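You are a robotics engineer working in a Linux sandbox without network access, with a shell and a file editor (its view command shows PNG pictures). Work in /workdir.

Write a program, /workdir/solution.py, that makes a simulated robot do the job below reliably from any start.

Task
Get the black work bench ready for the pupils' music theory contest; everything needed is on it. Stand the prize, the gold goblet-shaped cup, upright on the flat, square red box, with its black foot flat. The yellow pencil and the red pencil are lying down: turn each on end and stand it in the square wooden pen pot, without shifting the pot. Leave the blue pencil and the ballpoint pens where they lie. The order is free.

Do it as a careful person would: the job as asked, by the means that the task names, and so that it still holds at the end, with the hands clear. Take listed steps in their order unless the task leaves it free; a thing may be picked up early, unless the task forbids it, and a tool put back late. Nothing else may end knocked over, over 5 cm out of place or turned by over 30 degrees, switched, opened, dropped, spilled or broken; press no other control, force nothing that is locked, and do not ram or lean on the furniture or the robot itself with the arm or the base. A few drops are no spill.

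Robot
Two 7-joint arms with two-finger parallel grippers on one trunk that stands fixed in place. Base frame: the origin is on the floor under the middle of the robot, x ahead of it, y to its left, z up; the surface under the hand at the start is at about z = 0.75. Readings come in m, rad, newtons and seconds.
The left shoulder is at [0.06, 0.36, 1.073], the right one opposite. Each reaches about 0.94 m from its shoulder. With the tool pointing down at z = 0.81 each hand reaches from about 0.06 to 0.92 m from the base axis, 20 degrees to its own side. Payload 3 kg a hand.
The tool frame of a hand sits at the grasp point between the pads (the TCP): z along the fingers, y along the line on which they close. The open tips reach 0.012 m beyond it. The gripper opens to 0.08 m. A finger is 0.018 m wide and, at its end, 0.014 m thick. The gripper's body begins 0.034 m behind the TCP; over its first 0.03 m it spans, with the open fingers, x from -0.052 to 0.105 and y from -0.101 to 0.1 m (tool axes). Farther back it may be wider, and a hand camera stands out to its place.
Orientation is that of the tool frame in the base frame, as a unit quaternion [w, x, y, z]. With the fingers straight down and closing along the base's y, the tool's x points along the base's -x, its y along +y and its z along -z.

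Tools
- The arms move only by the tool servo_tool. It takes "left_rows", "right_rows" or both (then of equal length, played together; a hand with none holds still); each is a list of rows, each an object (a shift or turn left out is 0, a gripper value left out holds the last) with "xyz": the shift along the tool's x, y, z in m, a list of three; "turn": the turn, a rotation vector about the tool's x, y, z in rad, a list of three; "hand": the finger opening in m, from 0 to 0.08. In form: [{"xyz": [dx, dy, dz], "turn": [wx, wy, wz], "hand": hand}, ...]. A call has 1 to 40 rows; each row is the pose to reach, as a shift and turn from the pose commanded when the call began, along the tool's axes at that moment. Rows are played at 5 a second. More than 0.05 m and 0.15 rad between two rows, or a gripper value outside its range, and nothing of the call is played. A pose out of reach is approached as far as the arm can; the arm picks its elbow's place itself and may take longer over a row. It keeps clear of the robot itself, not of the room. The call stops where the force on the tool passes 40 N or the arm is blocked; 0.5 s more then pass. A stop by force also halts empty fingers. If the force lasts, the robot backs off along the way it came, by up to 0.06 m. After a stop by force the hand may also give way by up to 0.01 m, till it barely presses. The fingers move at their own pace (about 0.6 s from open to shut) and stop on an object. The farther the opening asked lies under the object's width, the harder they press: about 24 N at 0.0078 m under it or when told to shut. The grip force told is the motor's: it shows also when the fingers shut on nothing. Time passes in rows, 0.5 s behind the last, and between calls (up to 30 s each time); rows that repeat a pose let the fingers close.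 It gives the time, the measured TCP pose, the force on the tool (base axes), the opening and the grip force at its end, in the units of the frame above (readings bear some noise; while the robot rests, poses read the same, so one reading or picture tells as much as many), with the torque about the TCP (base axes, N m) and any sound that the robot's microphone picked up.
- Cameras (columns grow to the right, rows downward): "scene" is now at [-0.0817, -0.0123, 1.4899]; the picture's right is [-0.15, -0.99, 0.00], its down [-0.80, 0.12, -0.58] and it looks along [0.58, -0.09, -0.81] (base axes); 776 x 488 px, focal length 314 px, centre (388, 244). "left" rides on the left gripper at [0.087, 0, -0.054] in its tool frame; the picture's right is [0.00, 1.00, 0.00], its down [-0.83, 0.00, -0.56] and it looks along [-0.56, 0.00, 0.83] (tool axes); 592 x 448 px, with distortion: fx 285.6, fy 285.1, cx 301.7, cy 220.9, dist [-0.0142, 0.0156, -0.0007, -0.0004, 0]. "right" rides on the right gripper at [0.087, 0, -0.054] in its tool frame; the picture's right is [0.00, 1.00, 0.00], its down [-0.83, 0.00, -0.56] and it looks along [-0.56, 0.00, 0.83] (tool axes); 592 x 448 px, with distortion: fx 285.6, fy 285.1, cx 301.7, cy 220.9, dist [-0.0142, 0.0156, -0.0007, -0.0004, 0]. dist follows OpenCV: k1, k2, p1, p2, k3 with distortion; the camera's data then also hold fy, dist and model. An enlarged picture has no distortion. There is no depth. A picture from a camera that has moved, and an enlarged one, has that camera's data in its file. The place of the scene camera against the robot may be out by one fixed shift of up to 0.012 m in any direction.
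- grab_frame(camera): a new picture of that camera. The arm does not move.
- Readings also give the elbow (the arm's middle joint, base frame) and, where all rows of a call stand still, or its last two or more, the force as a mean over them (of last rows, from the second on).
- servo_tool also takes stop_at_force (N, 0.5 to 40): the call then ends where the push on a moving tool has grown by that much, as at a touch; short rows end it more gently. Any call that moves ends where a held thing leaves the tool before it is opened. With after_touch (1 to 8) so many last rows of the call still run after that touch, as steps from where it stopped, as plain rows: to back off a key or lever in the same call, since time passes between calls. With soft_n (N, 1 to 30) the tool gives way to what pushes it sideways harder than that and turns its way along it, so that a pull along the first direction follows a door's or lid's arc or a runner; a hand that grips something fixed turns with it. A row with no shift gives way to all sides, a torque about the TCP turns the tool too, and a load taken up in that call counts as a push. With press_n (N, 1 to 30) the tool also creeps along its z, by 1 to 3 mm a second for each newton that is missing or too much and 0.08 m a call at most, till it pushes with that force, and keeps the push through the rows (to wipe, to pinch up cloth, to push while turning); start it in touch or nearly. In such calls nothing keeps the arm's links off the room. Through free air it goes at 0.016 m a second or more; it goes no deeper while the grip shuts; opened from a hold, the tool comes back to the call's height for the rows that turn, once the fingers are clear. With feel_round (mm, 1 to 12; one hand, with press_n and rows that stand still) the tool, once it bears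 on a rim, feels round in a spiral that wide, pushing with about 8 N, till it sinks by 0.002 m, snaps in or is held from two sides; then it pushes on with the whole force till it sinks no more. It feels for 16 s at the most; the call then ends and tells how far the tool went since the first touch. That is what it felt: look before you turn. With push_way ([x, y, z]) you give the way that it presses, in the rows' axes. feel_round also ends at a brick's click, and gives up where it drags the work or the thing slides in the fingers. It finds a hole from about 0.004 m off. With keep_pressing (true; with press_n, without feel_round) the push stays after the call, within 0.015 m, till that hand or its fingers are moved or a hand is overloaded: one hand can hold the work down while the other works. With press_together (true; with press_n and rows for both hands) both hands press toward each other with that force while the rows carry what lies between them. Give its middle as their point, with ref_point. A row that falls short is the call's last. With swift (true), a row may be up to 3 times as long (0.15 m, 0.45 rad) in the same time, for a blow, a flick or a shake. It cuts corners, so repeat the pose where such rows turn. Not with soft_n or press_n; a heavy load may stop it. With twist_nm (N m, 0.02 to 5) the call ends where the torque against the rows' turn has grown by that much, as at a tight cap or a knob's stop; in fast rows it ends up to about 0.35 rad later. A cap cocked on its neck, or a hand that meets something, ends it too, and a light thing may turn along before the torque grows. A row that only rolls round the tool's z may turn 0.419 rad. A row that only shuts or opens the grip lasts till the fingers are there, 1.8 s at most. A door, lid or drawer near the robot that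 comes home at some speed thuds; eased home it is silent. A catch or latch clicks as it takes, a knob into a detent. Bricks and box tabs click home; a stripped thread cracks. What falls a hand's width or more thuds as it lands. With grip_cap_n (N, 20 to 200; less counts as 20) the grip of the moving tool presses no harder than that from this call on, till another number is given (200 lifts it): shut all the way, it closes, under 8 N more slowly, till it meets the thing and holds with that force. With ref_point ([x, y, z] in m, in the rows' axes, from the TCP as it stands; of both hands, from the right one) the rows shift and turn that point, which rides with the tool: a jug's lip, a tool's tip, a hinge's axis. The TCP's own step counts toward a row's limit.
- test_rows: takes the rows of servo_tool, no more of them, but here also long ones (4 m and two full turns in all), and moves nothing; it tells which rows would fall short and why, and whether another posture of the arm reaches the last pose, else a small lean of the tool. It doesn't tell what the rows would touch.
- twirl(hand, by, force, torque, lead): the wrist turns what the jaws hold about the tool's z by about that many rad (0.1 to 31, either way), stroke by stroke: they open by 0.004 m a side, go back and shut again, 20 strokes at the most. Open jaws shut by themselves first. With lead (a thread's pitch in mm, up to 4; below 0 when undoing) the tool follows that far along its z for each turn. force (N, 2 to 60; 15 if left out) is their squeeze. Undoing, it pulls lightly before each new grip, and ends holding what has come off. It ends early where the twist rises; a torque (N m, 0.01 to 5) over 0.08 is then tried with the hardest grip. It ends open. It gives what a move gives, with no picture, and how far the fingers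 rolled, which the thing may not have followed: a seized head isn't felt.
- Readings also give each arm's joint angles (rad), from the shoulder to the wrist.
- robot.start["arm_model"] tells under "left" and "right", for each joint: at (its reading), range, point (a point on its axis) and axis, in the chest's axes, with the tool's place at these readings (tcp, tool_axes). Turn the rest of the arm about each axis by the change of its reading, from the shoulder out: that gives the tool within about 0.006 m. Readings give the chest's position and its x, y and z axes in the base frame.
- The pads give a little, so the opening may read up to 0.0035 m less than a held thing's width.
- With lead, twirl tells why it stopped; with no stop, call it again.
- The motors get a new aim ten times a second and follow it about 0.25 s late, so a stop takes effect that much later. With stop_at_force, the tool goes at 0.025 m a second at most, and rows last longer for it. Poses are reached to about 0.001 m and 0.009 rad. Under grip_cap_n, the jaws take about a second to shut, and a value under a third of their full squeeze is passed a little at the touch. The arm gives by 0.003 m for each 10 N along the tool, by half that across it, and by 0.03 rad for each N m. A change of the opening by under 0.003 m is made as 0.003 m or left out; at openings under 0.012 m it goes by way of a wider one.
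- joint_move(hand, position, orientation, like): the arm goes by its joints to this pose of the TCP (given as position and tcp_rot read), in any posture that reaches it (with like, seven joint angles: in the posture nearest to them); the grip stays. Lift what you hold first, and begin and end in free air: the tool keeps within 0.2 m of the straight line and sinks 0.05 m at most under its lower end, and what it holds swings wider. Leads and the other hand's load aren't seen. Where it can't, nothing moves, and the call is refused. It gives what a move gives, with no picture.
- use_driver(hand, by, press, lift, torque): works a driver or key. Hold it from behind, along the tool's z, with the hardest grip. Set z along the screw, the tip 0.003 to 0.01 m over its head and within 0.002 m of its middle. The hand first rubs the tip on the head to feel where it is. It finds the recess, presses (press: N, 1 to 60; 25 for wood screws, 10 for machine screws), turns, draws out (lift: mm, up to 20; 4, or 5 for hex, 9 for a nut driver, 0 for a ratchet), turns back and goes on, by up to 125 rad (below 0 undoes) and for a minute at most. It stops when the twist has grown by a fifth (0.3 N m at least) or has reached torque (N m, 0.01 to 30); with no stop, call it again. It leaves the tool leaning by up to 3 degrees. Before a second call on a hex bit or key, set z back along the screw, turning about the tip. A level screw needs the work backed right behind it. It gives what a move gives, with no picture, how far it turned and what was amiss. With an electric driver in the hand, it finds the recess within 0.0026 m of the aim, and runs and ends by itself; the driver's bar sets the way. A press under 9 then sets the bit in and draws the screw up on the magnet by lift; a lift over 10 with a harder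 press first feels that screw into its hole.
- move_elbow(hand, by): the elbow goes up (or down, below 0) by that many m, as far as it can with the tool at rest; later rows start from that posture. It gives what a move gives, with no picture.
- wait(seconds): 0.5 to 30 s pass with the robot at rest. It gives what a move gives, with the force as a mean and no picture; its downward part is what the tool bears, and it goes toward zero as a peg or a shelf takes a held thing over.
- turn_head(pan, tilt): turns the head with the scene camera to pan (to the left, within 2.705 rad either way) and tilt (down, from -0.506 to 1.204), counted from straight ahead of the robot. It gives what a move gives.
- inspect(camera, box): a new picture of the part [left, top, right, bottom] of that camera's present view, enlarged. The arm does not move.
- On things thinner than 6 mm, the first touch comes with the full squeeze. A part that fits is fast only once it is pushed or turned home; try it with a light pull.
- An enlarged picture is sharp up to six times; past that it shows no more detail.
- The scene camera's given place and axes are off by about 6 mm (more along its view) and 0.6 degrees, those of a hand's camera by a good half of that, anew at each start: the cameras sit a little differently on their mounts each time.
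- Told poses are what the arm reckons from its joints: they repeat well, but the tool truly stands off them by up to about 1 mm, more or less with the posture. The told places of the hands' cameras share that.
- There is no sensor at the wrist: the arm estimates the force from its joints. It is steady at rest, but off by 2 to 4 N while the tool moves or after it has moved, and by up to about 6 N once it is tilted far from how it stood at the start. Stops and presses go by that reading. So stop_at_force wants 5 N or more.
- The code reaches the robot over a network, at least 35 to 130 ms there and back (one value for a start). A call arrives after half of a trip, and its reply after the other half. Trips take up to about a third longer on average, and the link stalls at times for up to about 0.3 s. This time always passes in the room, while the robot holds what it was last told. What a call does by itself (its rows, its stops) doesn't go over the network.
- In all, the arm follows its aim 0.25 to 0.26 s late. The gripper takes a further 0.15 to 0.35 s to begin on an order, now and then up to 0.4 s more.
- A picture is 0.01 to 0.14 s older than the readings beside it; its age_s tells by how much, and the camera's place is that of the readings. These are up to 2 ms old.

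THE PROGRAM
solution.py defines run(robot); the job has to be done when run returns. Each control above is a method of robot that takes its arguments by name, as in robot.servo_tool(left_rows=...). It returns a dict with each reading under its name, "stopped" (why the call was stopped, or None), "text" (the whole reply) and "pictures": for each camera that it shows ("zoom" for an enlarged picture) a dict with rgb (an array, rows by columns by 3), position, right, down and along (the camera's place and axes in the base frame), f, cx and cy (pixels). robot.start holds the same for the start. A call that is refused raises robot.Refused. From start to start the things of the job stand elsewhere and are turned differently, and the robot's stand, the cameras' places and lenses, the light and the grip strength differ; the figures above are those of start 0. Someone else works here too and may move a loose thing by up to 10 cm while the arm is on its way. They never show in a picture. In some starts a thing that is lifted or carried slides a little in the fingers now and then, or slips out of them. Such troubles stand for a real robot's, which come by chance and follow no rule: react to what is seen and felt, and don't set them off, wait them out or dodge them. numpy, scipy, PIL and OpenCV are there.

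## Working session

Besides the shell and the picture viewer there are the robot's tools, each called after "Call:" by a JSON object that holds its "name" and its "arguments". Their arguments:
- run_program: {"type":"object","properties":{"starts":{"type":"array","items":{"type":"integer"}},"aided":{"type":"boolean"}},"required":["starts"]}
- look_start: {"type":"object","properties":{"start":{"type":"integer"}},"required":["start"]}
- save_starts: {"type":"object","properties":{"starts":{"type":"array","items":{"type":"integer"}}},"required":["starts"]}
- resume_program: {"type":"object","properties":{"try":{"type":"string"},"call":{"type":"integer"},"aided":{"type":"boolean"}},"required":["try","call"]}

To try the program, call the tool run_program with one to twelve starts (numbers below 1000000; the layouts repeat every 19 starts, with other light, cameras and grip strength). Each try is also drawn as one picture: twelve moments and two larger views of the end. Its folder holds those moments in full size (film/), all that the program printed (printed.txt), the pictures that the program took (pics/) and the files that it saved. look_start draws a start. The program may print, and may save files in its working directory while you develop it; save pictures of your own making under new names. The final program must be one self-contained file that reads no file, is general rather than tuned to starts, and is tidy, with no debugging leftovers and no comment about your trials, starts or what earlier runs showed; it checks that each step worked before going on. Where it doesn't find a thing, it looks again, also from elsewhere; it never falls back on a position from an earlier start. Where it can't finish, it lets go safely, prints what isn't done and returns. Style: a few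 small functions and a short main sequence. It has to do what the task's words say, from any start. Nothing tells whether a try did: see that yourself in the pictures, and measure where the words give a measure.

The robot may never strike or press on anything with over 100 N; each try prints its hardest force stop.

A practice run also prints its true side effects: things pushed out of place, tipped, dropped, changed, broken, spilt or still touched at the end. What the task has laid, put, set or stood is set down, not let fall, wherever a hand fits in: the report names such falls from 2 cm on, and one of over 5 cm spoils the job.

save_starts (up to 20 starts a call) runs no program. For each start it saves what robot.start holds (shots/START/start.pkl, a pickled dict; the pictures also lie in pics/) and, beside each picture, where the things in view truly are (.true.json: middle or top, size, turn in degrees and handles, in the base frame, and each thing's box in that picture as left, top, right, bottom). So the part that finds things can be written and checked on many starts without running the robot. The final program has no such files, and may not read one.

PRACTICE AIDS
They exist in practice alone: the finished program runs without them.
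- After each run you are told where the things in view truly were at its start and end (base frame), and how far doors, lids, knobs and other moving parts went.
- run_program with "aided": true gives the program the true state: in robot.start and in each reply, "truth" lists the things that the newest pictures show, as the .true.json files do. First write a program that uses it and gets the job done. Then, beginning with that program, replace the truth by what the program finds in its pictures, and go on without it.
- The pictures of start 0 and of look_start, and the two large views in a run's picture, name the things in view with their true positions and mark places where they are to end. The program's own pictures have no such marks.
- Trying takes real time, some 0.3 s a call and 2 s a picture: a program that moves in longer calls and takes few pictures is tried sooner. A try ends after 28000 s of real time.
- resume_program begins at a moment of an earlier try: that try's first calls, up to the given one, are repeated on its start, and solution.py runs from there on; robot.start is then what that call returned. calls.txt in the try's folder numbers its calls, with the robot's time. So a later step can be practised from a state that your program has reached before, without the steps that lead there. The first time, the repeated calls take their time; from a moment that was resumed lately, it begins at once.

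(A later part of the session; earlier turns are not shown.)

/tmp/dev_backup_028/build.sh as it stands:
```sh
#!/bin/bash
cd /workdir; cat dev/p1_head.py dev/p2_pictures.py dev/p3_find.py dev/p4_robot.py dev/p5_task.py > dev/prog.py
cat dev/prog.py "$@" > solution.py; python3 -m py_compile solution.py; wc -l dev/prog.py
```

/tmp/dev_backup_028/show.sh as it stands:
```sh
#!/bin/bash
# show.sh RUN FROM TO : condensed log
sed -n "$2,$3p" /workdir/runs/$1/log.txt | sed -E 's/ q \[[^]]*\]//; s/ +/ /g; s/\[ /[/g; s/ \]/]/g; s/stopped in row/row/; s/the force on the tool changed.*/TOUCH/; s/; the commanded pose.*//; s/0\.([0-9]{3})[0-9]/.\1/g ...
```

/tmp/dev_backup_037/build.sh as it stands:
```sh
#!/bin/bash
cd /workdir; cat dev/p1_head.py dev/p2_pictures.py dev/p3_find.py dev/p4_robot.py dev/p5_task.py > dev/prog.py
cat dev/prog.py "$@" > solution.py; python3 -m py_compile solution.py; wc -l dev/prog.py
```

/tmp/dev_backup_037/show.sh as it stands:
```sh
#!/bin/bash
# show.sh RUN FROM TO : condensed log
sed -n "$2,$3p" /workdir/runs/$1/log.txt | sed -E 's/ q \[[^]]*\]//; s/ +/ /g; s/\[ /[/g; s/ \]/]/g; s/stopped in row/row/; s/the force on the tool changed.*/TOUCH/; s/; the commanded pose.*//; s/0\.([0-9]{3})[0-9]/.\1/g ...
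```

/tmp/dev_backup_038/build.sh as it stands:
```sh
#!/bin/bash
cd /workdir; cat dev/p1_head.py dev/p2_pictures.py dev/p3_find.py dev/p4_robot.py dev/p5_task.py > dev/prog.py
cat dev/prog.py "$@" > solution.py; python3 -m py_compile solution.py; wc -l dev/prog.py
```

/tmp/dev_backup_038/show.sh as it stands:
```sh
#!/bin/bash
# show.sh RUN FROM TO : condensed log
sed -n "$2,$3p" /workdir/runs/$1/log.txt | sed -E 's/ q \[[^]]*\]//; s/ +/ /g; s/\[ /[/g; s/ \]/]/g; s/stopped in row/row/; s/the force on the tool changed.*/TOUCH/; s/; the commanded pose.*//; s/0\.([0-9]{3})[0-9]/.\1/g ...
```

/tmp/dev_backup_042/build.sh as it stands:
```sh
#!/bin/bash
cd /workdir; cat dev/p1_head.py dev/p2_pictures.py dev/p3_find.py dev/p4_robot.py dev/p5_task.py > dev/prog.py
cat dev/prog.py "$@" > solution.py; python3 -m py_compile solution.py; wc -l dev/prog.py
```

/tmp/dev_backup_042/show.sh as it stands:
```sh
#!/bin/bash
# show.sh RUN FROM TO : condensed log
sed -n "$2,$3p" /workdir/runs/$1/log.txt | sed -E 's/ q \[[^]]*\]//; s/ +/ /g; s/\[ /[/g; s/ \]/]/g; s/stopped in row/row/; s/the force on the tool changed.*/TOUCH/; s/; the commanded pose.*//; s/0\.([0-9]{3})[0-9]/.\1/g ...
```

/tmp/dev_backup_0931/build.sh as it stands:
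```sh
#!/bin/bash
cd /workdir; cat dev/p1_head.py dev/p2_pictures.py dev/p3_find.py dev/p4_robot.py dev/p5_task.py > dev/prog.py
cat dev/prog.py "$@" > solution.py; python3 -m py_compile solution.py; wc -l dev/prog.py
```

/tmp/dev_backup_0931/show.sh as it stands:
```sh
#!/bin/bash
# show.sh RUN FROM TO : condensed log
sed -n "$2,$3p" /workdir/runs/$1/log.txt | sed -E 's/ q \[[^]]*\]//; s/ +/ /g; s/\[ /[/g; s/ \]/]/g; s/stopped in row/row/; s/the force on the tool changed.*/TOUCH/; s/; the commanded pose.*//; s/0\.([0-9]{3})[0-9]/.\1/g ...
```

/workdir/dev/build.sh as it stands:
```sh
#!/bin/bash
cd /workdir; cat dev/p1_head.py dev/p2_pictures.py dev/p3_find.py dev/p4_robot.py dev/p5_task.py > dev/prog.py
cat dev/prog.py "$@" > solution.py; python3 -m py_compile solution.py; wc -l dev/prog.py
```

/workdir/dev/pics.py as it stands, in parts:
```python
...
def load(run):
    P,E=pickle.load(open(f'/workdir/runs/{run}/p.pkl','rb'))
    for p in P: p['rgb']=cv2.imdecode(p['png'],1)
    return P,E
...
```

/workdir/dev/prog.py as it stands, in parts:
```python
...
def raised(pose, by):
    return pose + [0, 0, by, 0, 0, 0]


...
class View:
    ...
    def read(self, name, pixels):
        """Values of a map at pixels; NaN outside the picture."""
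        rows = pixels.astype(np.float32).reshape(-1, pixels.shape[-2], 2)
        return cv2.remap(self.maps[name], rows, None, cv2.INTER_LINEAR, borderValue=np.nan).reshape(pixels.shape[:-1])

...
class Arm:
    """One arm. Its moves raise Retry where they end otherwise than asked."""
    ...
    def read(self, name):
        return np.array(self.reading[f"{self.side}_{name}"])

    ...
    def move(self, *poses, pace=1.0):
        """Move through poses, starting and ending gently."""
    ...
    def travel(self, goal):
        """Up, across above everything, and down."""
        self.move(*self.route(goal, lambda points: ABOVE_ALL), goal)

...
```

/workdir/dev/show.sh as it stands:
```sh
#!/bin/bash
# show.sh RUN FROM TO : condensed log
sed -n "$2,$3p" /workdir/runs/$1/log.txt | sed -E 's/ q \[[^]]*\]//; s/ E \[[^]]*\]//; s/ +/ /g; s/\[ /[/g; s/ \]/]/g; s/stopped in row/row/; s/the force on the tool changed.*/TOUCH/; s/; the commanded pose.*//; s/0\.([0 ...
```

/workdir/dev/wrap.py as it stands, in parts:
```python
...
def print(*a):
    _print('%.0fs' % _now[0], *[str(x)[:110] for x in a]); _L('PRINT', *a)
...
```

Call:
{"name": "run_program", "arguments": {"starts": [90031,90032,90033,90034,90035,90036,90037,90038,90039,90040]}}

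```text
start 90031: the program ran to its end; ended at 211 s after 130 calls; force stops 0; side effects: none; picture: runs/060_start90031/film.png
truly, at the start (base frame, m): cup trophy middle [0.447, 0.113, 0.85], turned 156.0 degrees; medal box middle [0.5, -0.151, 0.767], turned -124.0 degrees; pencil middle [0.76, 0.252, 0.754], turned -6.0 degrees; pencil middle [0.76, 0.217, 0.754], turned -2.0 degrees; battery tester test key middle [0.713, -0.12, 0.774], slid to -0.0 (shut 0.0, open 0.003); pen pot middle [0.59, 0.13, 0.795], turned 0.0 degrees; air conditioner remote battery cover middle [0.704, 0.04, 0.78], turned to 0.0 degrees (shut 0.0, open 115.0); battery tester middle [0.748, -0.12, 0.761], turned -90.0 degrees; air conditioner remote timer key middle [0.752, 0.024, 0.774], slid to -0.0 (shut 0.0, open 0.003); mobile phone home key middle [0.716, -0.257, 0.759], slid to -0.0 (shut 0.0, open 0.001); air conditioner remote cooler key middle [0.752, 0.056, 0.774], slid to -0.0 (shut 0.0, open 0.003); air conditioner remote swing key middle [0.776, 0.024, 0.774], slid to -0.0 (shut 0.0, open 0.003); air conditioner remote warmer key middle [0.776, 0.056, 0.774], slid to -0.0 (shut 0.0, open 0.003); air conditioner remote middle [0.77, 0.04, 0.761], turned -90.0 degrees; air conditioner remote mode key middle [0.8, 0.024, 0.774], slid to -0.0 (shut 0.0, open 0.003)
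truly, at the end (base frame, m): cup trophy middle [0.497, -0.152, 0.885], turned 153.0 degrees; medal box middle [0.5, -0.151, 0.767], turned -124.0 degrees; pencil middle [0.557, 0.163, 0.835], turned -57.0 degrees; pencil middle [0.623, 0.16, 0.835], turned -165.0 degrees; label printer power key middle [0.724, -0.394, 0.776], slid to -0.0 (shut 0.0, open 0.003); label printer letter z key middle [0.749, -0.392, 0.776], slid to -0.0 (shut 0.0, open 0.003); label printer letter x key middle [0.749, -0.409, 0.776], slid to -0.0 (shut 0.0, open 0.003); label printer clear key middle [0.724, -0.44, 0.776], slid to -0.0 (shut 0.0, open 0.003); label printer letter a key middle [0.767, -0.387, 0.776], slid to -0.0 (shut 0.0, open 0.003); label printer letter c key middle [0.749, -0.426, 0.776], slid to -0.0 (shut 0.0, open 0.003); label printer letter s key middle [0.767, -0.404, 0.776], slid to -0.0 (shut 0.0, open 0.003); label printer letter v key middle [0.749, -0.443, 0.776], slid to -0.0 (shut 0.0, open 0.003); label printer letter d key middle [0.767, -0.421, 0.776], slid to -0.0 (shut 0.0, open 0.003); label printer letter q key middle [0.785, -0.382, 0.776], slid to -0.0 (shut 0.0, open 0.003); label printer letter w key middle [0.785, -0.399, 0.776], slid to -0.0 (shut 0.0, open 0.003); label printer letter f key middle [0.767, -0.438, 0.776], slid to -0.0 (shut 0.0, open 0.003)
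truly, parts that move: battery tester test key slides from 0 (shut) to 3 (open) mm: -0 at the start, -0 to -0 on the way, -0 at the end; air conditioner remote battery cover turns from 0 (shut) to 115 (open) degrees: 0 at the start, 0 to 0 on the way, 0 at the end; air conditioner remote timer key slides from 0 (shut) to 3 (open) mm: -0 at the start, -0 to -0 on the way, -0 at the end; mobile phone home key slides from 0 (shut) to 1 (open) mm: -0 at the start, -0 to -0 on the way, -0 at the end; air conditioner remote cooler key slides from 0 (shut) to 3 (open) mm: -0 at the start, -0 to -0 on the way, -0 at the end; air conditioner remote swing key slides from 0 (shut) to 3 (open) mm: -0 at the start, -0 to -0 on the way, -0 at the end; air conditioner remote warmer key slides from 0 (shut) to 3 (open) mm: -0 at the start, -0 to -0 on the way, -0 at the end; air conditioner remote mode key slides from 0 (shut) to 3 (open) mm: -0 at the start, -0 to -0 on the way, -0 at the end
All in place.

start 90032: the program ran to its end; ended at 655 s after 359 calls; force stops 0; side effects: none; picture: runs/060_start90032/film.png
truly, at the start (base frame, m): cup trophy middle [0.533, 0.126, 0.85], turned -44.0 degrees; medal box middle [0.556, -0.116, 0.767], turned -71.0 degrees; pencil middle [0.81, 0.252, 0.754], turned -6.0 degrees; pencil middle [0.81, 0.217, 0.754], turned -2.0 degrees; pen pot middle [0.64, 0.13, 0.795], turned 0.0 degrees; battery tester test key middle [0.763, -0.12, 0.774], slid to -0.0 (shut 0.0, open 0.003); air conditioner remote battery cover middle [0.754, 0.04, 0.78], turned to 0.0 degrees (shut 0.0, open 115.0); battery tester middle [0.798, -0.12, 0.761], turned -90.0 degrees; air conditioner remote timer key middle [0.802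, 0.024, 0.774], slid to -0.0 (shut 0.0, open 0.003); mobile phone home key middle [0.766, -0.257, 0.759], slid to -0.0 (shut 0.0, open 0.001); air conditioner remote cooler key middle [0.802, 0.056, 0.774], slid to -0.0 (shut 0.0, open 0.003); air conditioner remote swing key middle [0.826, 0.024, 0.774], slid to -0.0 (shut 0.0, open 0.003)
truly, at the end (base frame, m): cup trophy middle [0.533, 0.126, 0.85], turned -44.0 degrees; medal box middle [0.556, -0.116, 0.767], turned -71.0 degrees; pencil middle [0.607, 0.163, 0.835], turned -50.0 degrees; pencil middle [0.672, 0.163, 0.835], turned -115.0 degrees; label printer power key middle [0.774, -0.394, 0.776], slid to -0.0 (shut 0.0, open 0.003); label printer clear key middle [0.774, -0.44, 0.776], slid to -0.0 (shut 0.0, open 0.003); label printer letter z key middle [0.799, -0.392, 0.776], slid to -0.0 (shut 0.0, open 0.003); label printer letter x key middle [0.799, -0.409, 0.776], slid to -0.0 (shut 0.0, open 0.003); label printer letter c key middle [0.799, -0.426, 0.776], slid to -0.0 (shut 0.0, open 0.003); label printer letter a key middle [0.817, -0.387, 0.776], slid to -0.0 (shut 0.0, open 0.003); label printer letter v key middle [0.799, -0.443, 0.776], slid to -0.0 (shut 0.0, open 0.003); label printer letter s key middle [0.817, -0.404, 0.776], slid to -0.0 (shut 0.0, open 0.003); label printer letter d key middle [0.817, -0.421, 0.776], slid to -0.0 (shut 0.0, open 0.003); label printer letter b key middle [0.799, -0.46, 0.776], slid to -0.0 (shut 0.0, open 0.003); label printer letter f key middle [0.817, -0.438, 0.776], slid to -0.0 (shut 0.0, open 0.003); label printer letter q key middle [0.835, -0.382, 0.776], slid to -0.0 (shut 0.0, open 0.003)
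truly, parts that move: battery tester test key slides from 0 (shut) to 3 (open) mm: -0 at the start, -0 to -0 on the way, -0 at the end; air conditioner remote battery cover turns from 0 (shut) to 115 (open) degrees: 0 at the start, 0 to 0 on the way, 0 at the end; air conditioner remote timer key slides from 0 (shut) to 3 (open) mm: -0 at the start, -0 to -0 on the way, -0 at the end; mobile phone home key slides from 0 (shut) to 1 (open) mm: -0 at the start, -0 to -0 on the way, -0 at the end; air conditioner remote cooler key slides from 0 (shut) to 3 (open) mm: -0 at the start, -0 to -0 on the way, -0 at the end; air conditioner remote swing key slides from 0 (shut) to 3 (open) mm: -0 at the start, -0 to -0 on the way, -0 at the end; label printer power key slides from 0 (shut) to 3 (open) mm: -0 at the start, -0 to -0 on the way, -0 at the end; label printer clear key slides from 0 (shut) to 3 (open) mm: -0 at the start, -0 to -0 on the way, -0 at the end
While placing the cup: the right hand fell short
While placing the cup: the right hand fell short
While placing the cup: the right hand fell short
While placing the yellow pencil: the yellow pencil is not seen in its place
While placing the cup: the right hand fell short
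While placing the cup: the right hand fell short
While placing the cup: the right hand fell short
While placing the cup: the right hand fell short
While placing the cup: the right hand fell short
While placing the cup: the right hand fell short
While placing the cup: the right hand fell short
Not in place: the cup

start 90033: the program ran to its end; ended at 204 s after 128 calls; force stops 0; side effects: none; picture: runs/060_start90033/film.png
truly, at the start (base frame, m): cup trophy middle [0.493, -0.056, 0.85], turned 22.0 degrees; medal box middle [0.52, -0.324, 0.767], turned -135.0 degrees; pencil middle [0.76, 0.202, 0.754], turned -6.0 degrees; pencil middle [0.76, 0.167, 0.754], turned -2.0 degrees; pen pot middle [0.59, 0.08, 0.795], turned 0.0 degrees; pencil middle [0.76, 0.132, 0.754], turned 2.0 degrees; battery tester test key middle [0.713, -0.17, 0.774], slid to -0.0 (shut 0.0, open 0.003); mobile phone home key middle [0.716, -0.307, 0.759], slid to -0.0 (shut 0.0, open 0.001); air conditioner remote battery cover middle [0.704, -0.01, 0.78], turned to 0.0 degrees (shut 0.0, open 115.0); air conditioner remote cooler key middle [0.752, 0.006, 0.774], slid to -0.0 (shut 0.0, open 0.003); air conditioner remote warmer key middle [0.776, 0.006, 0.774], slid to -0.0 (shut 0.0, open 0.003); pencil eraser middle [0.92, 0.17, 0.756], turned 20.0 degrees; air conditioner remote power key middle [0.8, 0.006, 0.774], slid to -0.0 (shut 0.0, open 0.003); battery tester middle [0.748, -0.17, 0.761], turned -90.0 degrees; label printer power key middle [0.724, -0.444, 0.776], slid to -0.0 (shut 0.0, open 0.003); air conditioner remote timer key middle [0.752, -0.026, 0.774], slid to -0.0 (shut 0.0, open 0.003)
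truly, at the end (base frame, m): cup trophy middle [0.517, -0.326, 0.885], turned 22.0 degrees; medal box middle [0.52, -0.324, 0.767], turned -135.0 degrees; pencil middle [0.557, 0.113, 0.835], turned -59.0 degrees; pencil middle [0.623, 0.113, 0.835], turned -137.0 degrees; label printer power key middle [0.724, -0.444, 0.776], slid to -0.0 (shut 0.0, open 0.003); label printer letter z key middle [0.749, -0.442, 0.776], slid to -0.0 (shut 0.0, open 0.003); label printer letter a key middle [0.767, -0.437, 0.776], slid to -0.0 (shut 0.0, open 0.003); mobile phone home key middle [0.716, -0.307, 0.759], slid to -0.0 (shut 0.0, open 0.001); label printer letter q key middle [0.785, -0.432, 0.776], slid to -0.0 (shut 0.0, open 0.003); mobile phone middle [0.78, -0.3, 0.754], turned -84.0 degrees; battery tester test key middle [0.713, -0.17, 0.774], slid to -0.0 (shut 0.0, open 0.003); label printer battery cover middle [0.851, -0.455, 0.782], turned to 0.0 degrees (shut 0.0, open 115.0); label printer print key middle [0.724, -0.565, 0.776], slid to -0.0 (shut 0.0, open 0.003); label printer middle [0.812, -0.51, 0.771], turned -90.0 degrees; battery tester middle [0.748, -0.17, 0.761], turned -90.0 degrees; battery tester bay spring middle [0.78, -0.145, 0.768], slid to -0.0 (shut 0.0, open 0.003)
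truly, parts that move: battery tester test key slides from 0 (shut) to 3 (open) mm: -0 at the start, -0 to -0 on the way, -0 at the end; mobile phone home key slides from 0 (shut) to 1 (open) mm: -0 at the start, -0 to -0 on the way, -0 at the end; air conditioner remote battery cover turns from 0 (shut) to 115 (open) degrees: 0 at the start, 0 to 0 on the way, 0 at the end; air conditioner remote cooler key slides from 0 (shut) to 3 (open) mm: -0 at the start, -0 to -0 on the way, -0 at the end; air conditioner remote warmer key slides from 0 (shut) to 3 (open) mm: -0 at the start, -0 to -0 on the way, -0 at the end; air conditioner remote power key slides from 0 (shut) to 3 (open) mm: -0 at the start, -0 to -0 on the way, -0 at the end; label printer power key slides from 0 (shut) to 3 (open) mm: -0 at the start, -0 to -0 on the way, -0 at the end; air conditioner remote timer key slides from 0 (shut) to 3 (open) mm: -0 at the start, -0 to -0 on the way, -0 at the end
All in place.

start 90034: the program ran to its end; ended at 408 s after 255 calls; force stops 0; side effects: none; picture: runs/060_start90034/film.png
truly, at the start (base frame, m): cup trophy middle [0.519, -0.112, 0.85], turned -153.0 degrees; medal box middle [0.64, -0.319, 0.767], turned -131.0 degrees; pencil middle [0.81, 0.152, 0.754], turned -6.0 degrees; pencil middle [0.81, 0.117, 0.754], turned -2.0 degrees; pen pot middle [0.64, 0.03, 0.795], turned 0.0 degrees
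truly, at the end (base frame, m): cup trophy middle [0.638, -0.32, 0.885], turned -153.0 degrees; medal box middle [0.64, -0.319, 0.767], turned -131.0 degrees; pencil middle [0.667, 0.063, 0.835], turned -99.0 degrees; pencil middle [0.607, 0.063, 0.835], turned -47.0 degrees; mobile phone home key middle [0.766, -0.357, 0.759], slid to -0.0 (shut 0.0, open 0.001); battery tester test key middle [0.763, -0.22, 0.774], slid to -0.0 (shut 0.0, open 0.003); mobile phone middle [0.83, -0.35, 0.754], turned -84.0 degrees; battery tester middle [0.798, -0.22, 0.761], turned -90.0 degrees; battery tester bay spring middle [0.83, -0.195, 0.768], slid to -0.0 (shut 0.0, open 0.003); headphones middle [0.672, 0.595, 0.77], turned 100.0 degrees; label printer battery cover middle [0.901, -0.505, 0.782], turned to 0.0 degrees (shut 0.0, open 115.0)
truly, parts that move: mobile phone home key slides from 0 (shut) to 1 (open) mm: -0 at the start, -0 to -0 on the way, -0 at the end; label printer power key slides from 0 (shut) to 3 (open) mm: -0 at the start, -0 to -0 on the way, -0 at the end; battery tester test key slides from 0 (shut) to 3 (open) mm: -0 at the start, -0 to -0 on the way, -0 at the end; label printer letter z key slides from 0 (shut) to 3 (open) mm: -0 at the start, -0 to -0 on the way, -0 at the end; label printer letter a key slides from 0 (shut) to 3 (open) mm: -0 at the start, -0 to -0 on the way, -0 at the end; label printer letter x key slides from 0 (shut) to 3 (open) mm: -0 at the start, -0 to -0 on the way, -0 at the end; label printer letter s key slides from 0 (shut) to 3 (open) mm: -0 at the start, -0 to -0 on the way, -0 at the end; label printer letter q key slides from 0 (shut) to 3 (open) mm: -0 at the start, -0 to -0 on the way, -0 at the end
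While placing the red pencil: the planned grasp no longer fits the red pencil
While placing the red pencil: no grasp on the red pencil has room and is in reach
While placing the red pencil: the left hand fell short
All in place.

start 90035: the program ran to its end; ended at 339 s after 212 calls; force stops 0; side effects: none; picture: runs/060_start90035/film.png
truly, at the start (base frame, m): cup trophy middle [0.445, -0.027, 0.85], turned -118.0 degrees; medal box middle [0.462, -0.332, 0.767], turned 126.0 degrees; pencil middle [0.76, 0.202, 0.754], turned -6.0 degrees; pencil middle [0.76, 0.167, 0.754], turned -2.0 degrees; pen pot middle [0.59, 0.08, 0.795], turned 0.0 degrees; battery tester test key middle [0.713, -0.17, 0.774], slid to -0.0 (shut 0.0, open 0.003); battery tester middle [0.748, -0.17, 0.761], turned -90.0 degrees; pencil middle [0.76, 0.132, 0.754], turned 2.0 degrees; mobile phone home key middle [0.716, -0.307, 0.759], slid to -0.0 (shut 0.0, open 0.001); air conditioner remote battery cover middle [0.704, -0.01, 0.78], turned to 0.0 degrees (shut 0.0, open 115.0); air conditioner remote timer key middle [0.752, -0.026, 0.774], slid to -0.0 (shut 0.0, open 0.003); mobile phone middle [0.78, -0.3, 0.754], turned -84.0 degrees; air conditioner remote swing key middle [0.776, -0.026, 0.774], slid to -0.0 (shut 0.0, open 0.003); air conditioner remote cooler key middle [0.752, 0.006, 0.774], slid to -0.0 (shut 0.0, open 0.003); air conditioner remote mode key middle [0.8, -0.026, 0.774], slid to -0.0 (shut 0.0, open 0.003); air conditioner remote warmer key middle [0.776, 0.006, 0.774], slid to -0.0 (shut 0.0, open 0.003)
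truly, at the end (base frame, m): cup trophy middle [0.459, -0.332, 0.885], turned -118.0 degrees; medal box middle [0.462, -0.332, 0.767], turned 126.0 degrees; pencil middle [0.557, 0.113, 0.835], turned -49.0 degrees; pencil middle [0.623, 0.113, 0.835], turned -134.0 degrees; label printer power key middle [0.724, -0.444, 0.776], slid to -0.0 (shut 0.0, open 0.003); label printer letter z key middle [0.749, -0.442, 0.776], slid to -0.0 (shut 0.0, open 0.003); label printer letter a key middle [0.767, -0.437, 0.776], slid to -0.0 (shut 0.0, open 0.003); mobile phone home key middle [0.716, -0.307, 0.759], slid to -0.0 (shut 0.0, open 0.001); label printer letter s key middle [0.767, -0.454, 0.776], slid to -0.0 (shut 0.0, open 0.003); label printer letter q key middle [0.785, -0.432, 0.776], slid to -0.0 (shut 0.0, open 0.003); label printer clear key middle [0.724, -0.49, 0.776], slid to -0.0 (shut 0.0, open 0.003); label printer letter w key middle [0.785, -0.449, 0.776], slid to -0.0 (shut 0.0, open 0.003); mobile phone middle [0.78, -0.3, 0.754], turned -84.0 degrees; battery tester test key middle [0.713, -0.17, 0.774], slid to -0.0 (shut 0.0, open 0.003); label printer battery cover middle [0.851, -0.455, 0.782], turned to 0.0 degrees (shut 0.0, open 115.0); label printer print key middle [0.724, -0.565, 0.776], slid to -0.0 (shut 0.0, open 0.003)
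truly, parts that move: battery tester test key slides from 0 (shut) to 3 (open) mm: -0 at the start, -0 to -0 on the way, -0 at the end; mobile phone home key slides from 0 (shut) to 1 (open) mm: -0 at the start, -0 to -0 on the way, -0 at the end; air conditioner remote battery cover turns from 0 (shut) to 115 (open) degrees: 0 at the start, 0 to 0 on the way, 0 at the end; air conditioner remote timer key slides from 0 (shut) to 3 (open) mm: -0 at the start, -0 to -0 on the way, -0 at the end; air conditioner remote swing key slides from 0 (shut) to 3 (open) mm: -0 at the start, -0 to -0 on the way, -0 at the end; air conditioner remote cooler key slides from 0 (shut) to 3 (open) mm: -0 at the start, -0 to -0 on the way, -0 at the end; air conditioner remote mode key slides from 0 (shut) to 3 (open) mm: -0 at the start, -0 to -0 on the way, -0 at the end; air conditioner remote warmer key slides from 0 (shut) to 3 (open) mm: -0 at the start, -0 to -0 on the way, -0 at the end
While placing the red pencil: the planned grasp no longer fits the red pencil
While placing the red pencil: no grasp on the red pencil has room and is in reach
All in place.

start 90036: the program ran to its end; ended at 348 s after 221 calls; force stops 0; side effects: none; picture: runs/060_start90036/film.png
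truly, at the start (base frame, m): cup trophy middle [0.669, -0.187, 0.85], turned 79.0 degrees; medal box middle [0.545, -0.221, 0.767], turned 151.0 degrees; pencil middle [0.81, 0.202, 0.754], turned -6.0 degrees; pen pot top [0.64, 0.08, 0.755], turned 0.0 degrees; pencil middle [0.81, 0.167, 0.754], turned -2.0 degrees; pen pot middle [0.64, 0.08, 0.795], turned 0.0 degrees; battery tester test key middle [0.763, -0.17, 0.774], slid to -0.0 (shut 0.0, open 0.003); mobile phone home key middle [0.766, -0.307, 0.759], slid to -0.0 (shut 0.0, open 0.001); battery tester middle [0.798, -0.17, 0.761], turned -90.0 degrees; pencil middle [0.81, 0.132, 0.754], turned 2.0 degrees; air conditioner remote battery cover middle [0.754, -0.01, 0.78], turned to 0.0 degrees (shut 0.0, open 115.0); label printer power key middle [0.774, -0.444, 0.776], slid to -0.0 (shut 0.0, open 0.003); mobile phone middle [0.83, -0.3, 0.754], turned -84.0 degrees; label printer letter z key middle [0.799, -0.442, 0.776], slid to -0.0 (shut 0.0, open 0.003); air conditioner remote cooler key middle [0.802, 0.006, 0.774], slid to -0.0 (shut 0.0, open 0.003); label printer clear key middle [0.774, -0.49, 0.776], slid to -0.0 (shut 0.0, open 0.003)
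truly, at the end (base frame, m): cup trophy middle [0.542, -0.219, 0.885], turned 80.0 degrees; medal box middle [0.545, -0.221, 0.767], turned 151.0 degrees; pencil middle [0.607, 0.113, 0.835], turned -52.0 degrees; pencil middle [0.673, 0.107, 0.835], turned -164.0 degrees; label printer power key middle [0.774, -0.444, 0.776], slid to -0.0 (shut 0.0, open 0.003); mobile phone home key middle [0.766, -0.307, 0.759], slid to -0.0 (shut 0.0, open 0.001); label printer letter z key middle [0.799, -0.442, 0.776], slid to -0.0 (shut 0.0, open 0.003); label printer clear key middle [0.774, -0.49, 0.776], slid to -0.0 (shut 0.0, open 0.003); label printer letter a key middle [0.817, -0.437, 0.776], slid to -0.0 (shut 0.0, open 0.003); label printer letter s key middle [0.817, -0.454, 0.776], slid to -0.0 (shut 0.0, open 0.003); label printer letter q key middle [0.835, -0.432, 0.776], slid to -0.0 (shut 0.0, open 0.003); label printer letter w key middle [0.835, -0.449, 0.776], slid to -0.0 (shut 0.0, open 0.003); battery tester test key middle [0.763, -0.17, 0.774], slid to -0.0 (shut 0.0, open 0.003); mobile phone middle [0.83, -0.3, 0.754], turned -84.0 degrees; label printer print key middle [0.774, -0.565, 0.776], slid to -0.0 (shut 0.0, open 0.003); label printer battery cover middle [0.901, -0.455, 0.782], turned to 0.0 degrees (shut 0.0, open 115.0)
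truly, parts that move: battery tester test key slides from 0 (shut) to 3 (open) mm: -0 at the start, -0 to -0 on the way, -0 at the end; mobile phone home key slides from 0 (shut) to 1 (open) mm: -0 at the start, -0 to -0 on the way, -0 at the end; air conditioner remote battery cover turns from 0 (shut) to 115 (open) degrees: 0 at the start, 0 to 0 on the way, 0 at the end; label printer power key slides from 0 (shut) to 3 (open) mm: -0 at the start, -0 to -0 on the way, -0 at the end; label printer letter z key slides from 0 (shut) to 3 (open) mm: -0 at the start, -0 to -0 on the way, -0 at the end; air conditioner remote cooler key slides from 0 (shut) to 3 (open) mm: -0 at the start, -0 to -0 on the way, -0 at the end; label printer clear key slides from 0 (shut) to 3 (open) mm: -0 at the start, -0 to -0 on the way, -0 at the end; label printer letter x key slides from 0 (shut) to 3 (open) mm: -0 at the start, -0 to -0 on the way, -0 at the end
While placing the yellow pencil: stopped in row 6 (left hand): the held thing left the tool; the commanded pose is now the measured one
While placing the yellow pencil: stopped in row 18 (left hand): the held thing left the tool; the commanded pose is now the measured one
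All in place.

start 90037: the program ran to its end; ended at 324 s after 193 calls; force stops 0; side effects: none; picture: runs/060_start90037/film.png
truly, at the start (base frame, m): cup trophy middle [0.509, -0.083, 0.85], turned 14.0 degrees; medal box middle [0.44, -0.295, 0.767], turned 75.0 degrees; pencil middle [0.76, 0.202, 0.754], turned -6.0 degrees; pen pot top [0.59, 0.08, 0.755], turned 0.0 degrees; pencil middle [0.76, 0.167, 0.754], turned -2.0 degrees; pen pot middle [0.59, 0.08, 0.795], turned 0.0 degrees; pencil middle [0.76, 0.132, 0.754], turned 2.0 degrees; air conditioner remote battery cover middle [0.704, -0.01, 0.78], turned to 0.0 degrees (shut 0.0, open 115.0); air conditioner remote cooler key middle [0.752, 0.006, 0.774], slid to -0.0 (shut 0.0, open 0.003); air conditioner remote warmer key middle [0.776, 0.006, 0.774], slid to -0.0 (shut 0.0, open 0.003); air conditioner remote power key middle [0.8, 0.006, 0.774], slid to -0.0 (shut 0.0, open 0.003); air conditioner remote timer key middle [0.752, -0.026, 0.774], slid to -0.0 (shut 0.0, open 0.003); air conditioner remote middle [0.77, -0.01, 0.761], turned -90.0 degrees; air conditioner remote swing key middle [0.776, -0.026, 0.774], slid to -0.0 (shut 0.0, open 0.003); battery tester test key middle [0.713, -0.17, 0.774], slid to -0.0 (shut 0.0, open 0.003); mobile phone home key middle [0.716, -0.307, 0.759], slid to -0.0 (shut 0.0, open 0.001)
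truly, at the end (base frame, m): cup trophy middle [0.439, -0.295, 0.885], turned 14.0 degrees; medal box middle [0.44, -0.295, 0.767], turned 75.0 degrees; pencil middle [0.557, 0.113, 0.835], turned -57.0 degrees; pen pot top [0.59, 0.08, 0.755], turned 0.0 degrees; pencil middle [0.623, 0.113, 0.835], turned -139.0 degrees; label printer power key middle [0.724, -0.444, 0.776], slid to -0.0 (shut 0.0, open 0.003); label printer letter z key middle [0.749, -0.442, 0.776], slid to -0.0 (shut 0.0, open 0.003); label printer letter a key middle [0.767, -0.437, 0.776], slid to -0.0 (shut 0.0, open 0.003); mobile phone home key middle [0.716, -0.307, 0.759], slid to -0.0 (shut 0.0, open 0.001); label printer letter s key middle [0.767, -0.454, 0.776], slid to -0.0 (shut 0.0, open 0.003); label printer letter q key middle [0.785, -0.432, 0.776], slid to -0.0 (shut 0.0, open 0.003); label printer letter w key middle [0.785, -0.449, 0.776], slid to -0.0 (shut 0.0, open 0.003); mobile phone middle [0.78, -0.3, 0.754], turned -84.0 degrees; battery tester test key middle [0.713, -0.17, 0.774], slid to -0.0 (shut 0.0, open 0.003); label printer battery cover middle [0.851, -0.455, 0.782], turned to 0.0 degrees (shut 0.0, open 115.0); label printer print key middle [0.724, -0.565, 0.776], slid to -0.0 (shut 0.0, open 0.003)
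truly, parts that move: air conditioner remote battery cover turns from 0 (shut) to 115 (open) degrees: 0 at the start, 0 to 0 on the way, 0 at the end; air conditioner remote cooler key slides from 0 (shut) to 3 (open) mm: -0 at the start, -0 to -0 on the way, -0 at the end; air conditioner remote warmer key slides from 0 (shut) to 3 (open) mm: -0 at the start, -0 to -0 on the way, -0 at the end; air conditioner remote power key slides from 0 (shut) to 3 (open) mm: -0 at the start, -0 to -0 on the way, -0 at the end; air conditioner remote timer key slides from 0 (shut) to 3 (open) mm: -0 at the start, -0 to -0 on the way, -0 at the end; air conditioner remote swing key slides from 0 (shut) to 3 (open) mm: -0 at the start, -0 to -0 on the way, -0 at the end; battery tester test key slides from 0 (shut) to 3 (open) mm: -0 at the start, -0 to -0 on the way, -0 at the end; mobile phone home key slides from 0 (shut) to 1 (open) mm: -0 at the start, -0 to -0 on the way, -0 at the end
While placing the red pencil: the planned grasp no longer fits the red pencil
While placing the red pencil: no grasp on the red pencil has room and is in reach
All in place.

start 90038: the program ran to its end; ended at 267 s after 170 calls; force stops 0; side effects: none; picture: runs/060_start90038/film.png
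truly, at the start (base frame, m): cup trophy middle [0.41, -0.208, 0.85], turned -38.0 degrees; medal box middle [0.57, -0.372, 0.767], turned 92.0 degrees; pencil middle [0.71, 0.202, 0.754], turned -6.0 degrees; pen pot top [0.54, 0.08, 0.755], turned 0.0 degrees; pencil middle [0.71, 0.167, 0.754], turned -2.0 degrees; mobile phone home key middle [0.666, -0.307, 0.759], slid to -0.0 (shut 0.0, open 0.001); label printer power key middle [0.674, -0.444, 0.776], slid to -0.0 (shut 0.0, open 0.003); label printer letter z key middle [0.699, -0.442, 0.776], slid to -0.0 (shut 0.0, open 0.003); label printer letter a key middle [0.717, -0.437, 0.776], slid to -0.0 (shut 0.0, open 0.003); label printer letter x key middle [0.699, -0.459, 0.776], slid to -0.0 (shut 0.0, open 0.003); label printer clear key middle [0.674, -0.49, 0.776], slid to -0.0 (shut 0.0, open 0.003); pen pot middle [0.54, 0.08, 0.795], turned 0.0 degrees; label printer letter s key middle [0.717, -0.454, 0.776], slid to -0.0 (shut 0.0, open 0.003); label printer letter q key middle [0.735, -0.432, 0.776], slid to -0.0 (shut 0.0, open 0.003); battery tester test key middle [0.663, -0.17, 0.774], slid to -0.0 (shut 0.0, open 0.003); label printer letter c key middle [0.699, -0.476, 0.776], slid to -0.0 (shut 0.0, open 0.003)
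truly, at the end (base frame, m): cup trophy middle [0.566, -0.372, 0.885], turned -38.0 degrees; medal box middle [0.57, -0.372, 0.767], turned 91.0 degrees; pencil middle [0.507, 0.113, 0.835], turned -56.0 degrees; pen pot top [0.54, 0.08, 0.755], turned 0.0 degrees; pencil middle [0.573, 0.107, 0.835], turned -165.0 degrees; label printer power key middle [0.674, -0.444, 0.776], slid to -0.0 (shut 0.0, open 0.003); label printer letter z key middle [0.699, -0.442, 0.776], slid to -0.0 (shut 0.0, open 0.003); label printer letter a key middle [0.717, -0.437, 0.776], slid to -0.0 (shut 0.0, open 0.003); label printer letter q key middle [0.735, -0.432, 0.776], slid to -0.0 (shut 0.0, open 0.003); label printer letter s key middle [0.717, -0.454, 0.776], slid to -0.0 (shut 0.0, open 0.003); label printer letter w key middle [0.735, -0.449, 0.776], slid to -0.0 (shut 0.0, open 0.003); mobile phone home key middle [0.666, -0.307, 0.759], slid to -0.0 (shut 0.0, open 0.001); label printer clear key middle [0.674, -0.49, 0.776], slid to -0.0 (shut 0.0, open 0.003); mobile phone middle [0.73, -0.3, 0.754], turned -84.0 degrees; label printer battery cover middle [0.801, -0.455, 0.782], turned to 0.0 degrees (shut 0.0, open 115.0); battery tester test key middle [0.663, -0.17, 0.774], slid to -0.0 (shut 0.0, open 0.003)
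truly, parts that move: mobile phone home key slides from 0 (shut) to 1 (open) mm: -0 at the start, -0 to -0 on the way, -0 at the end; label printer power key slides from 0 (shut) to 3 (open) mm: -0 at the start, -0 to -0 on the way, -0 at the end; label printer letter z key slides from 0 (shut) to 3 (open) mm: -0 at the start, -0 to -0 on the way, -0 at the end; label printer letter a key slides from 0 (shut) to 3 (open) mm: -0 at the start, -0 to -0 on the way, -0 at the end; label printer letter x key slides from 0 (shut) to 3 (open) mm: -0 at the start, -0 to -0 on the way, -0 at the end; label printer clear key slides from 0 (shut) to 3 (open) mm: -0 at the start, -0 to -0 on the way, -0 at the end; label printer letter s key slides from 0 (shut) to 3 (open) mm: -0 at the start, -0 to -0 on the way, -0 at the end; label printer letter q key slides from 0 (shut) to 3 (open) mm: -0 at the start, -0 to -0 on the way, -0 at the end
While placing the yellow pencil: stopped in row 4 (left hand): the held thing left the tool; the commanded pose is now the measured one
All in place.

start 90039: the program ran to its end; ended at 207 s after 131 calls; force stops 0; side effects: none; picture: runs/060_start90039/film.png
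truly, at the start (base frame, m): cup trophy middle [0.684, -0.183, 0.85], turned 66.0 degrees; medal box middle [0.487, -0.197, 0.767], turned 179.0 degrees; pencil middle [0.81, 0.202, 0.754], turned -6.0 degrees; pencil middle [0.81, 0.167, 0.754], turned -2.0 degrees; pen pot middle [0.64, 0.08, 0.795], turned 0.0 degrees; battery tester test key middle [0.763, -0.17, 0.774], slid to -0.0 (shut 0.0, open 0.003); mobile phone home key middle [0.766, -0.307, 0.759], slid to -0.0 (shut 0.0, open 0.001); battery tester middle [0.798, -0.17, 0.761], turned -90.0 degrees; air conditioner remote battery cover middle [0.754, -0.01, 0.78], turned to 0.0 degrees (shut 0.0, open 115.0)
truly, at the end (base frame, m): cup trophy middle [0.484, -0.195, 0.885], turned 66.0 degrees; medal box middle [0.488, -0.197, 0.767], turned 179.0 degrees; pencil middle [0.607, 0.113, 0.835], turned -47.0 degrees; pencil middle [0.673, 0.113, 0.835], turned -135.0 degrees; label printer power key middle [0.774, -0.444, 0.776], slid to -0.0 (shut 0.0, open 0.003); label printer letter z key middle [0.799, -0.442, 0.776], slid to -0.0 (shut 0.0, open 0.003); mobile phone home key middle [0.766, -0.307, 0.759], slid to -0.0 (shut 0.0, open 0.001); label printer clear key middle [0.774, -0.49, 0.776], slid to -0.0 (shut 0.0, open 0.003); label printer letter a key middle [0.817, -0.437, 0.776], slid to -0.0 (shut 0.0, open 0.003); label printer letter s key middle [0.817, -0.454, 0.776], slid to -0.0 (shut 0.0, open 0.003); label printer letter q key middle [0.835, -0.432, 0.776], slid to -0.0 (shut 0.0, open 0.003); label printer letter w key middle [0.835, -0.449, 0.776], slid to -0.0 (shut 0.0, open 0.003); battery tester test key middle [0.763, -0.17, 0.774], slid to -0.0 (shut 0.0, open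 0.003); mobile phone middle [0.83, -0.3, 0.754], turned -84.0 degrees; label printer print key middle [0.774, -0.565, 0.776], slid to -0.0 (shut 0.0, open 0.003); label printer battery cover middle [0.901, -0.455, 0.782], turned to 0.0 degrees (shut 0.0, open 115.0)
truly, parts that move: battery tester test key slides from 0 (shut) to 3 (open) mm: -0 at the start, -0 to -0 on the way, -0 at the end; mobile phone home key slides from 0 (shut) to 1 (open) mm: -0 at the start, -0 to -0 on the way, -0 at the end; air conditioner remote battery cover turns from 0 (shut) to 115 (open) degrees: 0 at the start, 0 to 0 on the way, 0 at the end; label printer power key slides from 0 (shut) to 3 (open) mm: -0 at the start, -0 to -0 on the way, -0 at the end; label printer letter z key slides from 0 (shut) to 3 (open) mm: -0 at the start, -0 to -0 on the way, -0 at the end; label printer letter x key slides from 0 (shut) to 3 (open) mm: -0 at the start, -0 to -0 on the way, -0 at the end; label printer clear key slides from 0 (shut) to 3 (open) mm: -0 at the start, -0 to -0 on the way, -0 at the end; label printer letter a key slides from 0 (shut) to 3 (open) mm: -0 at the start, -0 to -0 on the way, -0 at the end
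All in place.

start 90040: the program ran to its end; ended at 331 s after 200 calls; force stops 0; side effects: none; picture: runs/060_start90040/film.png
truly, at the start (base frame, m): cup trophy middle [0.413, -0.003, 0.85], turned 39.0 degrees; medal box middle [0.391, -0.248, 0.767], turned -68.0 degrees; pencil middle [0.71, 0.202, 0.754], turned -6.0 degrees; pencil middle [0.71, 0.167, 0.754], turned -2.0 degrees; battery tester test key middle [0.663, -0.17, 0.774], slid to -0.0 (shut 0.0, open 0.003); air conditioner remote battery cover middle [0.654, -0.01, 0.78], turned to 0.0 degrees (shut 0.0, open 115.0); battery tester middle [0.698, -0.17, 0.761], turned -90.0 degrees; air conditioner remote timer key middle [0.702, -0.026, 0.774], slid to -0.0 (shut 0.0, open 0.003); air conditioner remote swing key middle [0.726, -0.026, 0.774], slid to -0.0 (shut 0.0, open 0.003); pen pot middle [0.54, 0.08, 0.795], turned 0.0 degrees; air conditioner remote cooler key middle [0.702, 0.006, 0.774], slid to -0.0 (shut 0.0, open 0.003); mobile phone home key middle [0.666, -0.307, 0.759], slid to -0.0 (shut 0.0, open 0.001); air conditioner remote mode key middle [0.75, -0.026, 0.774], slid to -0.0 (shut 0.0, open 0.003); air conditioner remote warmer key middle [0.726, 0.006, 0.774], slid to -0.0 (shut 0.0, open 0.003); air conditioner remote middle [0.72, -0.01, 0.761], turned -90.0 degrees; air conditioner remote power key middle [0.75, 0.006, 0.774], slid to -0.0 (shut 0.0, open 0.003)
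truly, at the end (base frame, m): cup trophy middle [0.388, -0.248, 0.885], turned 39.0 degrees; medal box middle [0.391, -0.248, 0.767], turned -68.0 degrees; pencil middle [0.507, 0.111, 0.835], turned -59.0 degrees; pencil middle [0.573, 0.11, 0.834], turned 46.0 degrees; label printer power key middle [0.674, -0.444, 0.776], slid to -0.0 (shut 0.0, open 0.003); label printer letter z key middle [0.699, -0.442, 0.776], slid to -0.0 (shut 0.0, open 0.003); label printer letter a key middle [0.717, -0.437, 0.776], slid to -0.0 (shut 0.0, open 0.003); label printer letter q key middle [0.735, -0.432, 0.776], slid to -0.0 (shut 0.0, open 0.003); mobile phone home key middle [0.666, -0.307, 0.759], slid to -0.0 (shut 0.0, open 0.001); label printer clear key middle [0.674, -0.49, 0.776], slid to -0.0 (shut 0.0, open 0.003); mobile phone middle [0.73, -0.3, 0.754], turned -84.0 degrees; label printer battery cover middle [0.801, -0.455, 0.782], turned to 0.0 degrees (shut 0.0, open 115.0); battery tester test key middle [0.663, -0.17, 0.774], slid to -0.0 (shut 0.0, open 0.003); label printer middle [0.762, -0.51, 0.771], turned -90.0 degrees; label printer print key middle [0.674, -0.565, 0.776], slid to -0.0 (shut 0.0, open 0.003); battery tester middle [0.698, -0.17, 0.761], turned -90.0 degrees
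truly, parts that move: battery tester test key slides from 0 (shut) to 3 (open) mm: -0 at the start, -0 to -0 on the way, -0 at the end; air conditioner remote battery cover turns from 0 (shut) to 115 (open) degrees: 0 at the start, 0 to 0 on the way, 0 at the end; air conditioner remote timer key slides from 0 (shut) to 3 (open) mm: -0 at the start, -0 to -0 on the way, -0 at the end; air conditioner remote swing key slides from 0 (shut) to 3 (open) mm: -0 at the start, -0 to -0 on the way, -0 at the end; air conditioner remote cooler key slides from 0 (shut) to 3 (open) mm: -0 at the start, -0 to -0 on the way, -0 at the end; mobile phone home key slides from 0 (shut) to 1 (open) mm: -0 at the start, -0 to -0 on the way, -0 at the end; air conditioner remote mode key slides from 0 (shut) to 3 (open) mm: -0 at the start, -0 to -0 on the way, -0 at the end; air conditioner remote warmer key slides from 0 (shut) to 3 (open) mm: -0 at the start, -0 to -0 on the way, -0 at the end
While placing the red pencil: the planned grasp no longer fits the red pencil
While placing the red pencil: no grasp on the red pencil has room and is in reach
All in place.
```

```bash
cd /workdir; sed -n 26,36p runs/060_start90032/calls.txt | cut -c1-200; for f in $(ls runs/060_start90032/pics/*zoom.json | sed -n 9,16p); do echo $f $(python3 -c "import json;print(json.load(open('$f'))['position'])"); done; dev/show.sh 057_start10 1 40 | grep -v "see .* \(red\|yellow\|pot\|box\)" | sed -n 12,24p | cut -c1-130; grep -m3 -A0 " r .*\[0.53.* 0.12" runs/057_start10/log.txt | cut -c1-250
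```

```text
26 51.8 s servo_tool
27 56.1 s servo_tool
28 56.9 s joint_move
29 58.0 s servo_tool
30 59.0 s servo_tool
31 62.5 s joint_move
32 63.6 s servo_tool
33 67.2 s servo_tool
34 67.2 s inspect
35 70.8 s servo_tool
36 70.9 s inspect
runs/060_start90032/pics/031_zoom.json [-0.071, -0.0, 1.503]
runs/060_start90032/pics/043_zoom.json [0.4276, 0.1506, 1.1771]
runs/060_start90032/pics/046_zoom.json [0.6718, 0.2074, 1.1901]
runs/060_start90032/pics/048_zoom.json [0.8064, 0.1534, 1.2093]
runs/060_start90032/pics/052_zoom.json [0.6601, 0.4519, 1.1756]
runs/060_start90032/pics/054_zoom.json [0.4284, -0.1492, 1.174]
runs/060_start90032/pics/057_zoom.json [0.6714, -0.2083, 1.1901]
runs/060_start90032/pics/059_zoom.json [0.8069, -0.1528, 1.2098]
19 37.5 r 15 [.760 -.140 1.1207] [165.1 -30. 0.1] F [-1.4, 0.1, 0.4] w .080 0.1 
21 39.8 r 0 [.659 -.360 1.1297] [90.2 5.1 -0.3] F [0.8, -0.5, 0.1] w .080 0.0 
22 41.0 r 3 [.660 -.359 1.1304] [89.8 5.1 0.3] F [0.8, 0.5, 0.6] w .080 0.1 
CAL {'left': [2, 2, -8, 2, -4, 0], 'right': [0, -1, 6, 5, 2, 7], 'scene': [-7, -1, 5, 1, 2, -4]}
 see 8 cup [.532 .126 0.85] lean 0 hd 0 43/72/37/75/35/24/15/43/73 ERR [-1. 0. 0.] -44/0 2.8s
25 52.4 r 2 [.660 -.359 1.1303] [89.8 5.1 0.3] F [1.3, 0.7, 0.4] w .080 0.1 
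26 57.2 r 21 [0.532 .125 .998] [0. 0. -0.5] F [0.5, -0.4, 3.4] w .080 0.0 
 see 11 cup [.533 .125 0.85] lean 0 hd 0 ERR [1. -0. 0.] -44/0 0.1s
30 59.1 r 3 [0.532 .125 1.0015] [0. 0. -0.5] F [-0.6, -0.9, 0.3] w .080 0.0 
31 60.3 r 3 [.533 .125 1.0003] [0. 0. 0.1] F [0.8, 1.4, 0.2] w .080 0.0 
32 64.6 r 17 [0.534 0.126 .926] [0. 0. 0.1] F [0.4, -0.1, 1.8] w .080 0.0 7 
 see 14 cup [.535 .126 0.85] lean 0 hd 0 ERR [2. 0. 0.] -44/0 0.1s
36 66.9 r 2 [.534 .125 .926] [0. 0. 0.2] F [0.0, -0.8, 1.9] w .068 35.5 
26 57.2 r 21 [0.532  0.1254 0.9989] [ 0.   0.  -0.5] F [0.5, -0.4, 3.4] w 0.0801 0.0 q [ 0.04  0.7   0.99  1.58 -0.62  1.2   1.15] E [ 0.3  -0.28  1.28]   
--
30 59.1 r 3 [0.532  0.1254 1.0015] [ 0.   0.  -0.5] F [-0.6, -0.9, 0.3] w 0.0801 0.0 q [ 0.04  0.7   0.99  1.58 -0.62  1.2   1.15] E [ 0.29 -0.28  1.29]   
31 60.3 r 3 [0.5334 0.1257 1.0003] [0.  0.  0.1] F [0.8, 1.4, 0.2] w 0.0801 0.0 q [ 0.03  0.7   0.99  1.58 -0.62  1.19  1.14] E [ 0.3  -0.28  1.28]   
```

```bash
cd /workdir; cat > dev/exp9.py <<'E'

def run(robot):
    np.set_printoptions(precision=4, suppress=True, linewidth=200)
    arm = Arm(robot, "right"); arm.reading = robot.wait(seconds=0.5)
    goal = np.array([0.533, 0.126, 1.001, 0, 0, 0]); print(arm.pose, arm.read("joint angles"))
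    try: arm.travel(goal)
    except Retry as e: print(e)
    print(arm.pose, arm.read("joint angles"), arm.read("elbow"), arm.read("force")); print(arm.reading["text"][:330])
    arm.reading = robot.wait(seconds=1); print(arm.pose)
    for g in (goal, raised(goal, -0.075)):
        try: arm.move(g)
        except Retry as e: print(e)
        print(arm.pose, arm.read("joint angles"))
E
dev/build.sh dev/exp9.py
```

```text
1024 dev/prog.py
```

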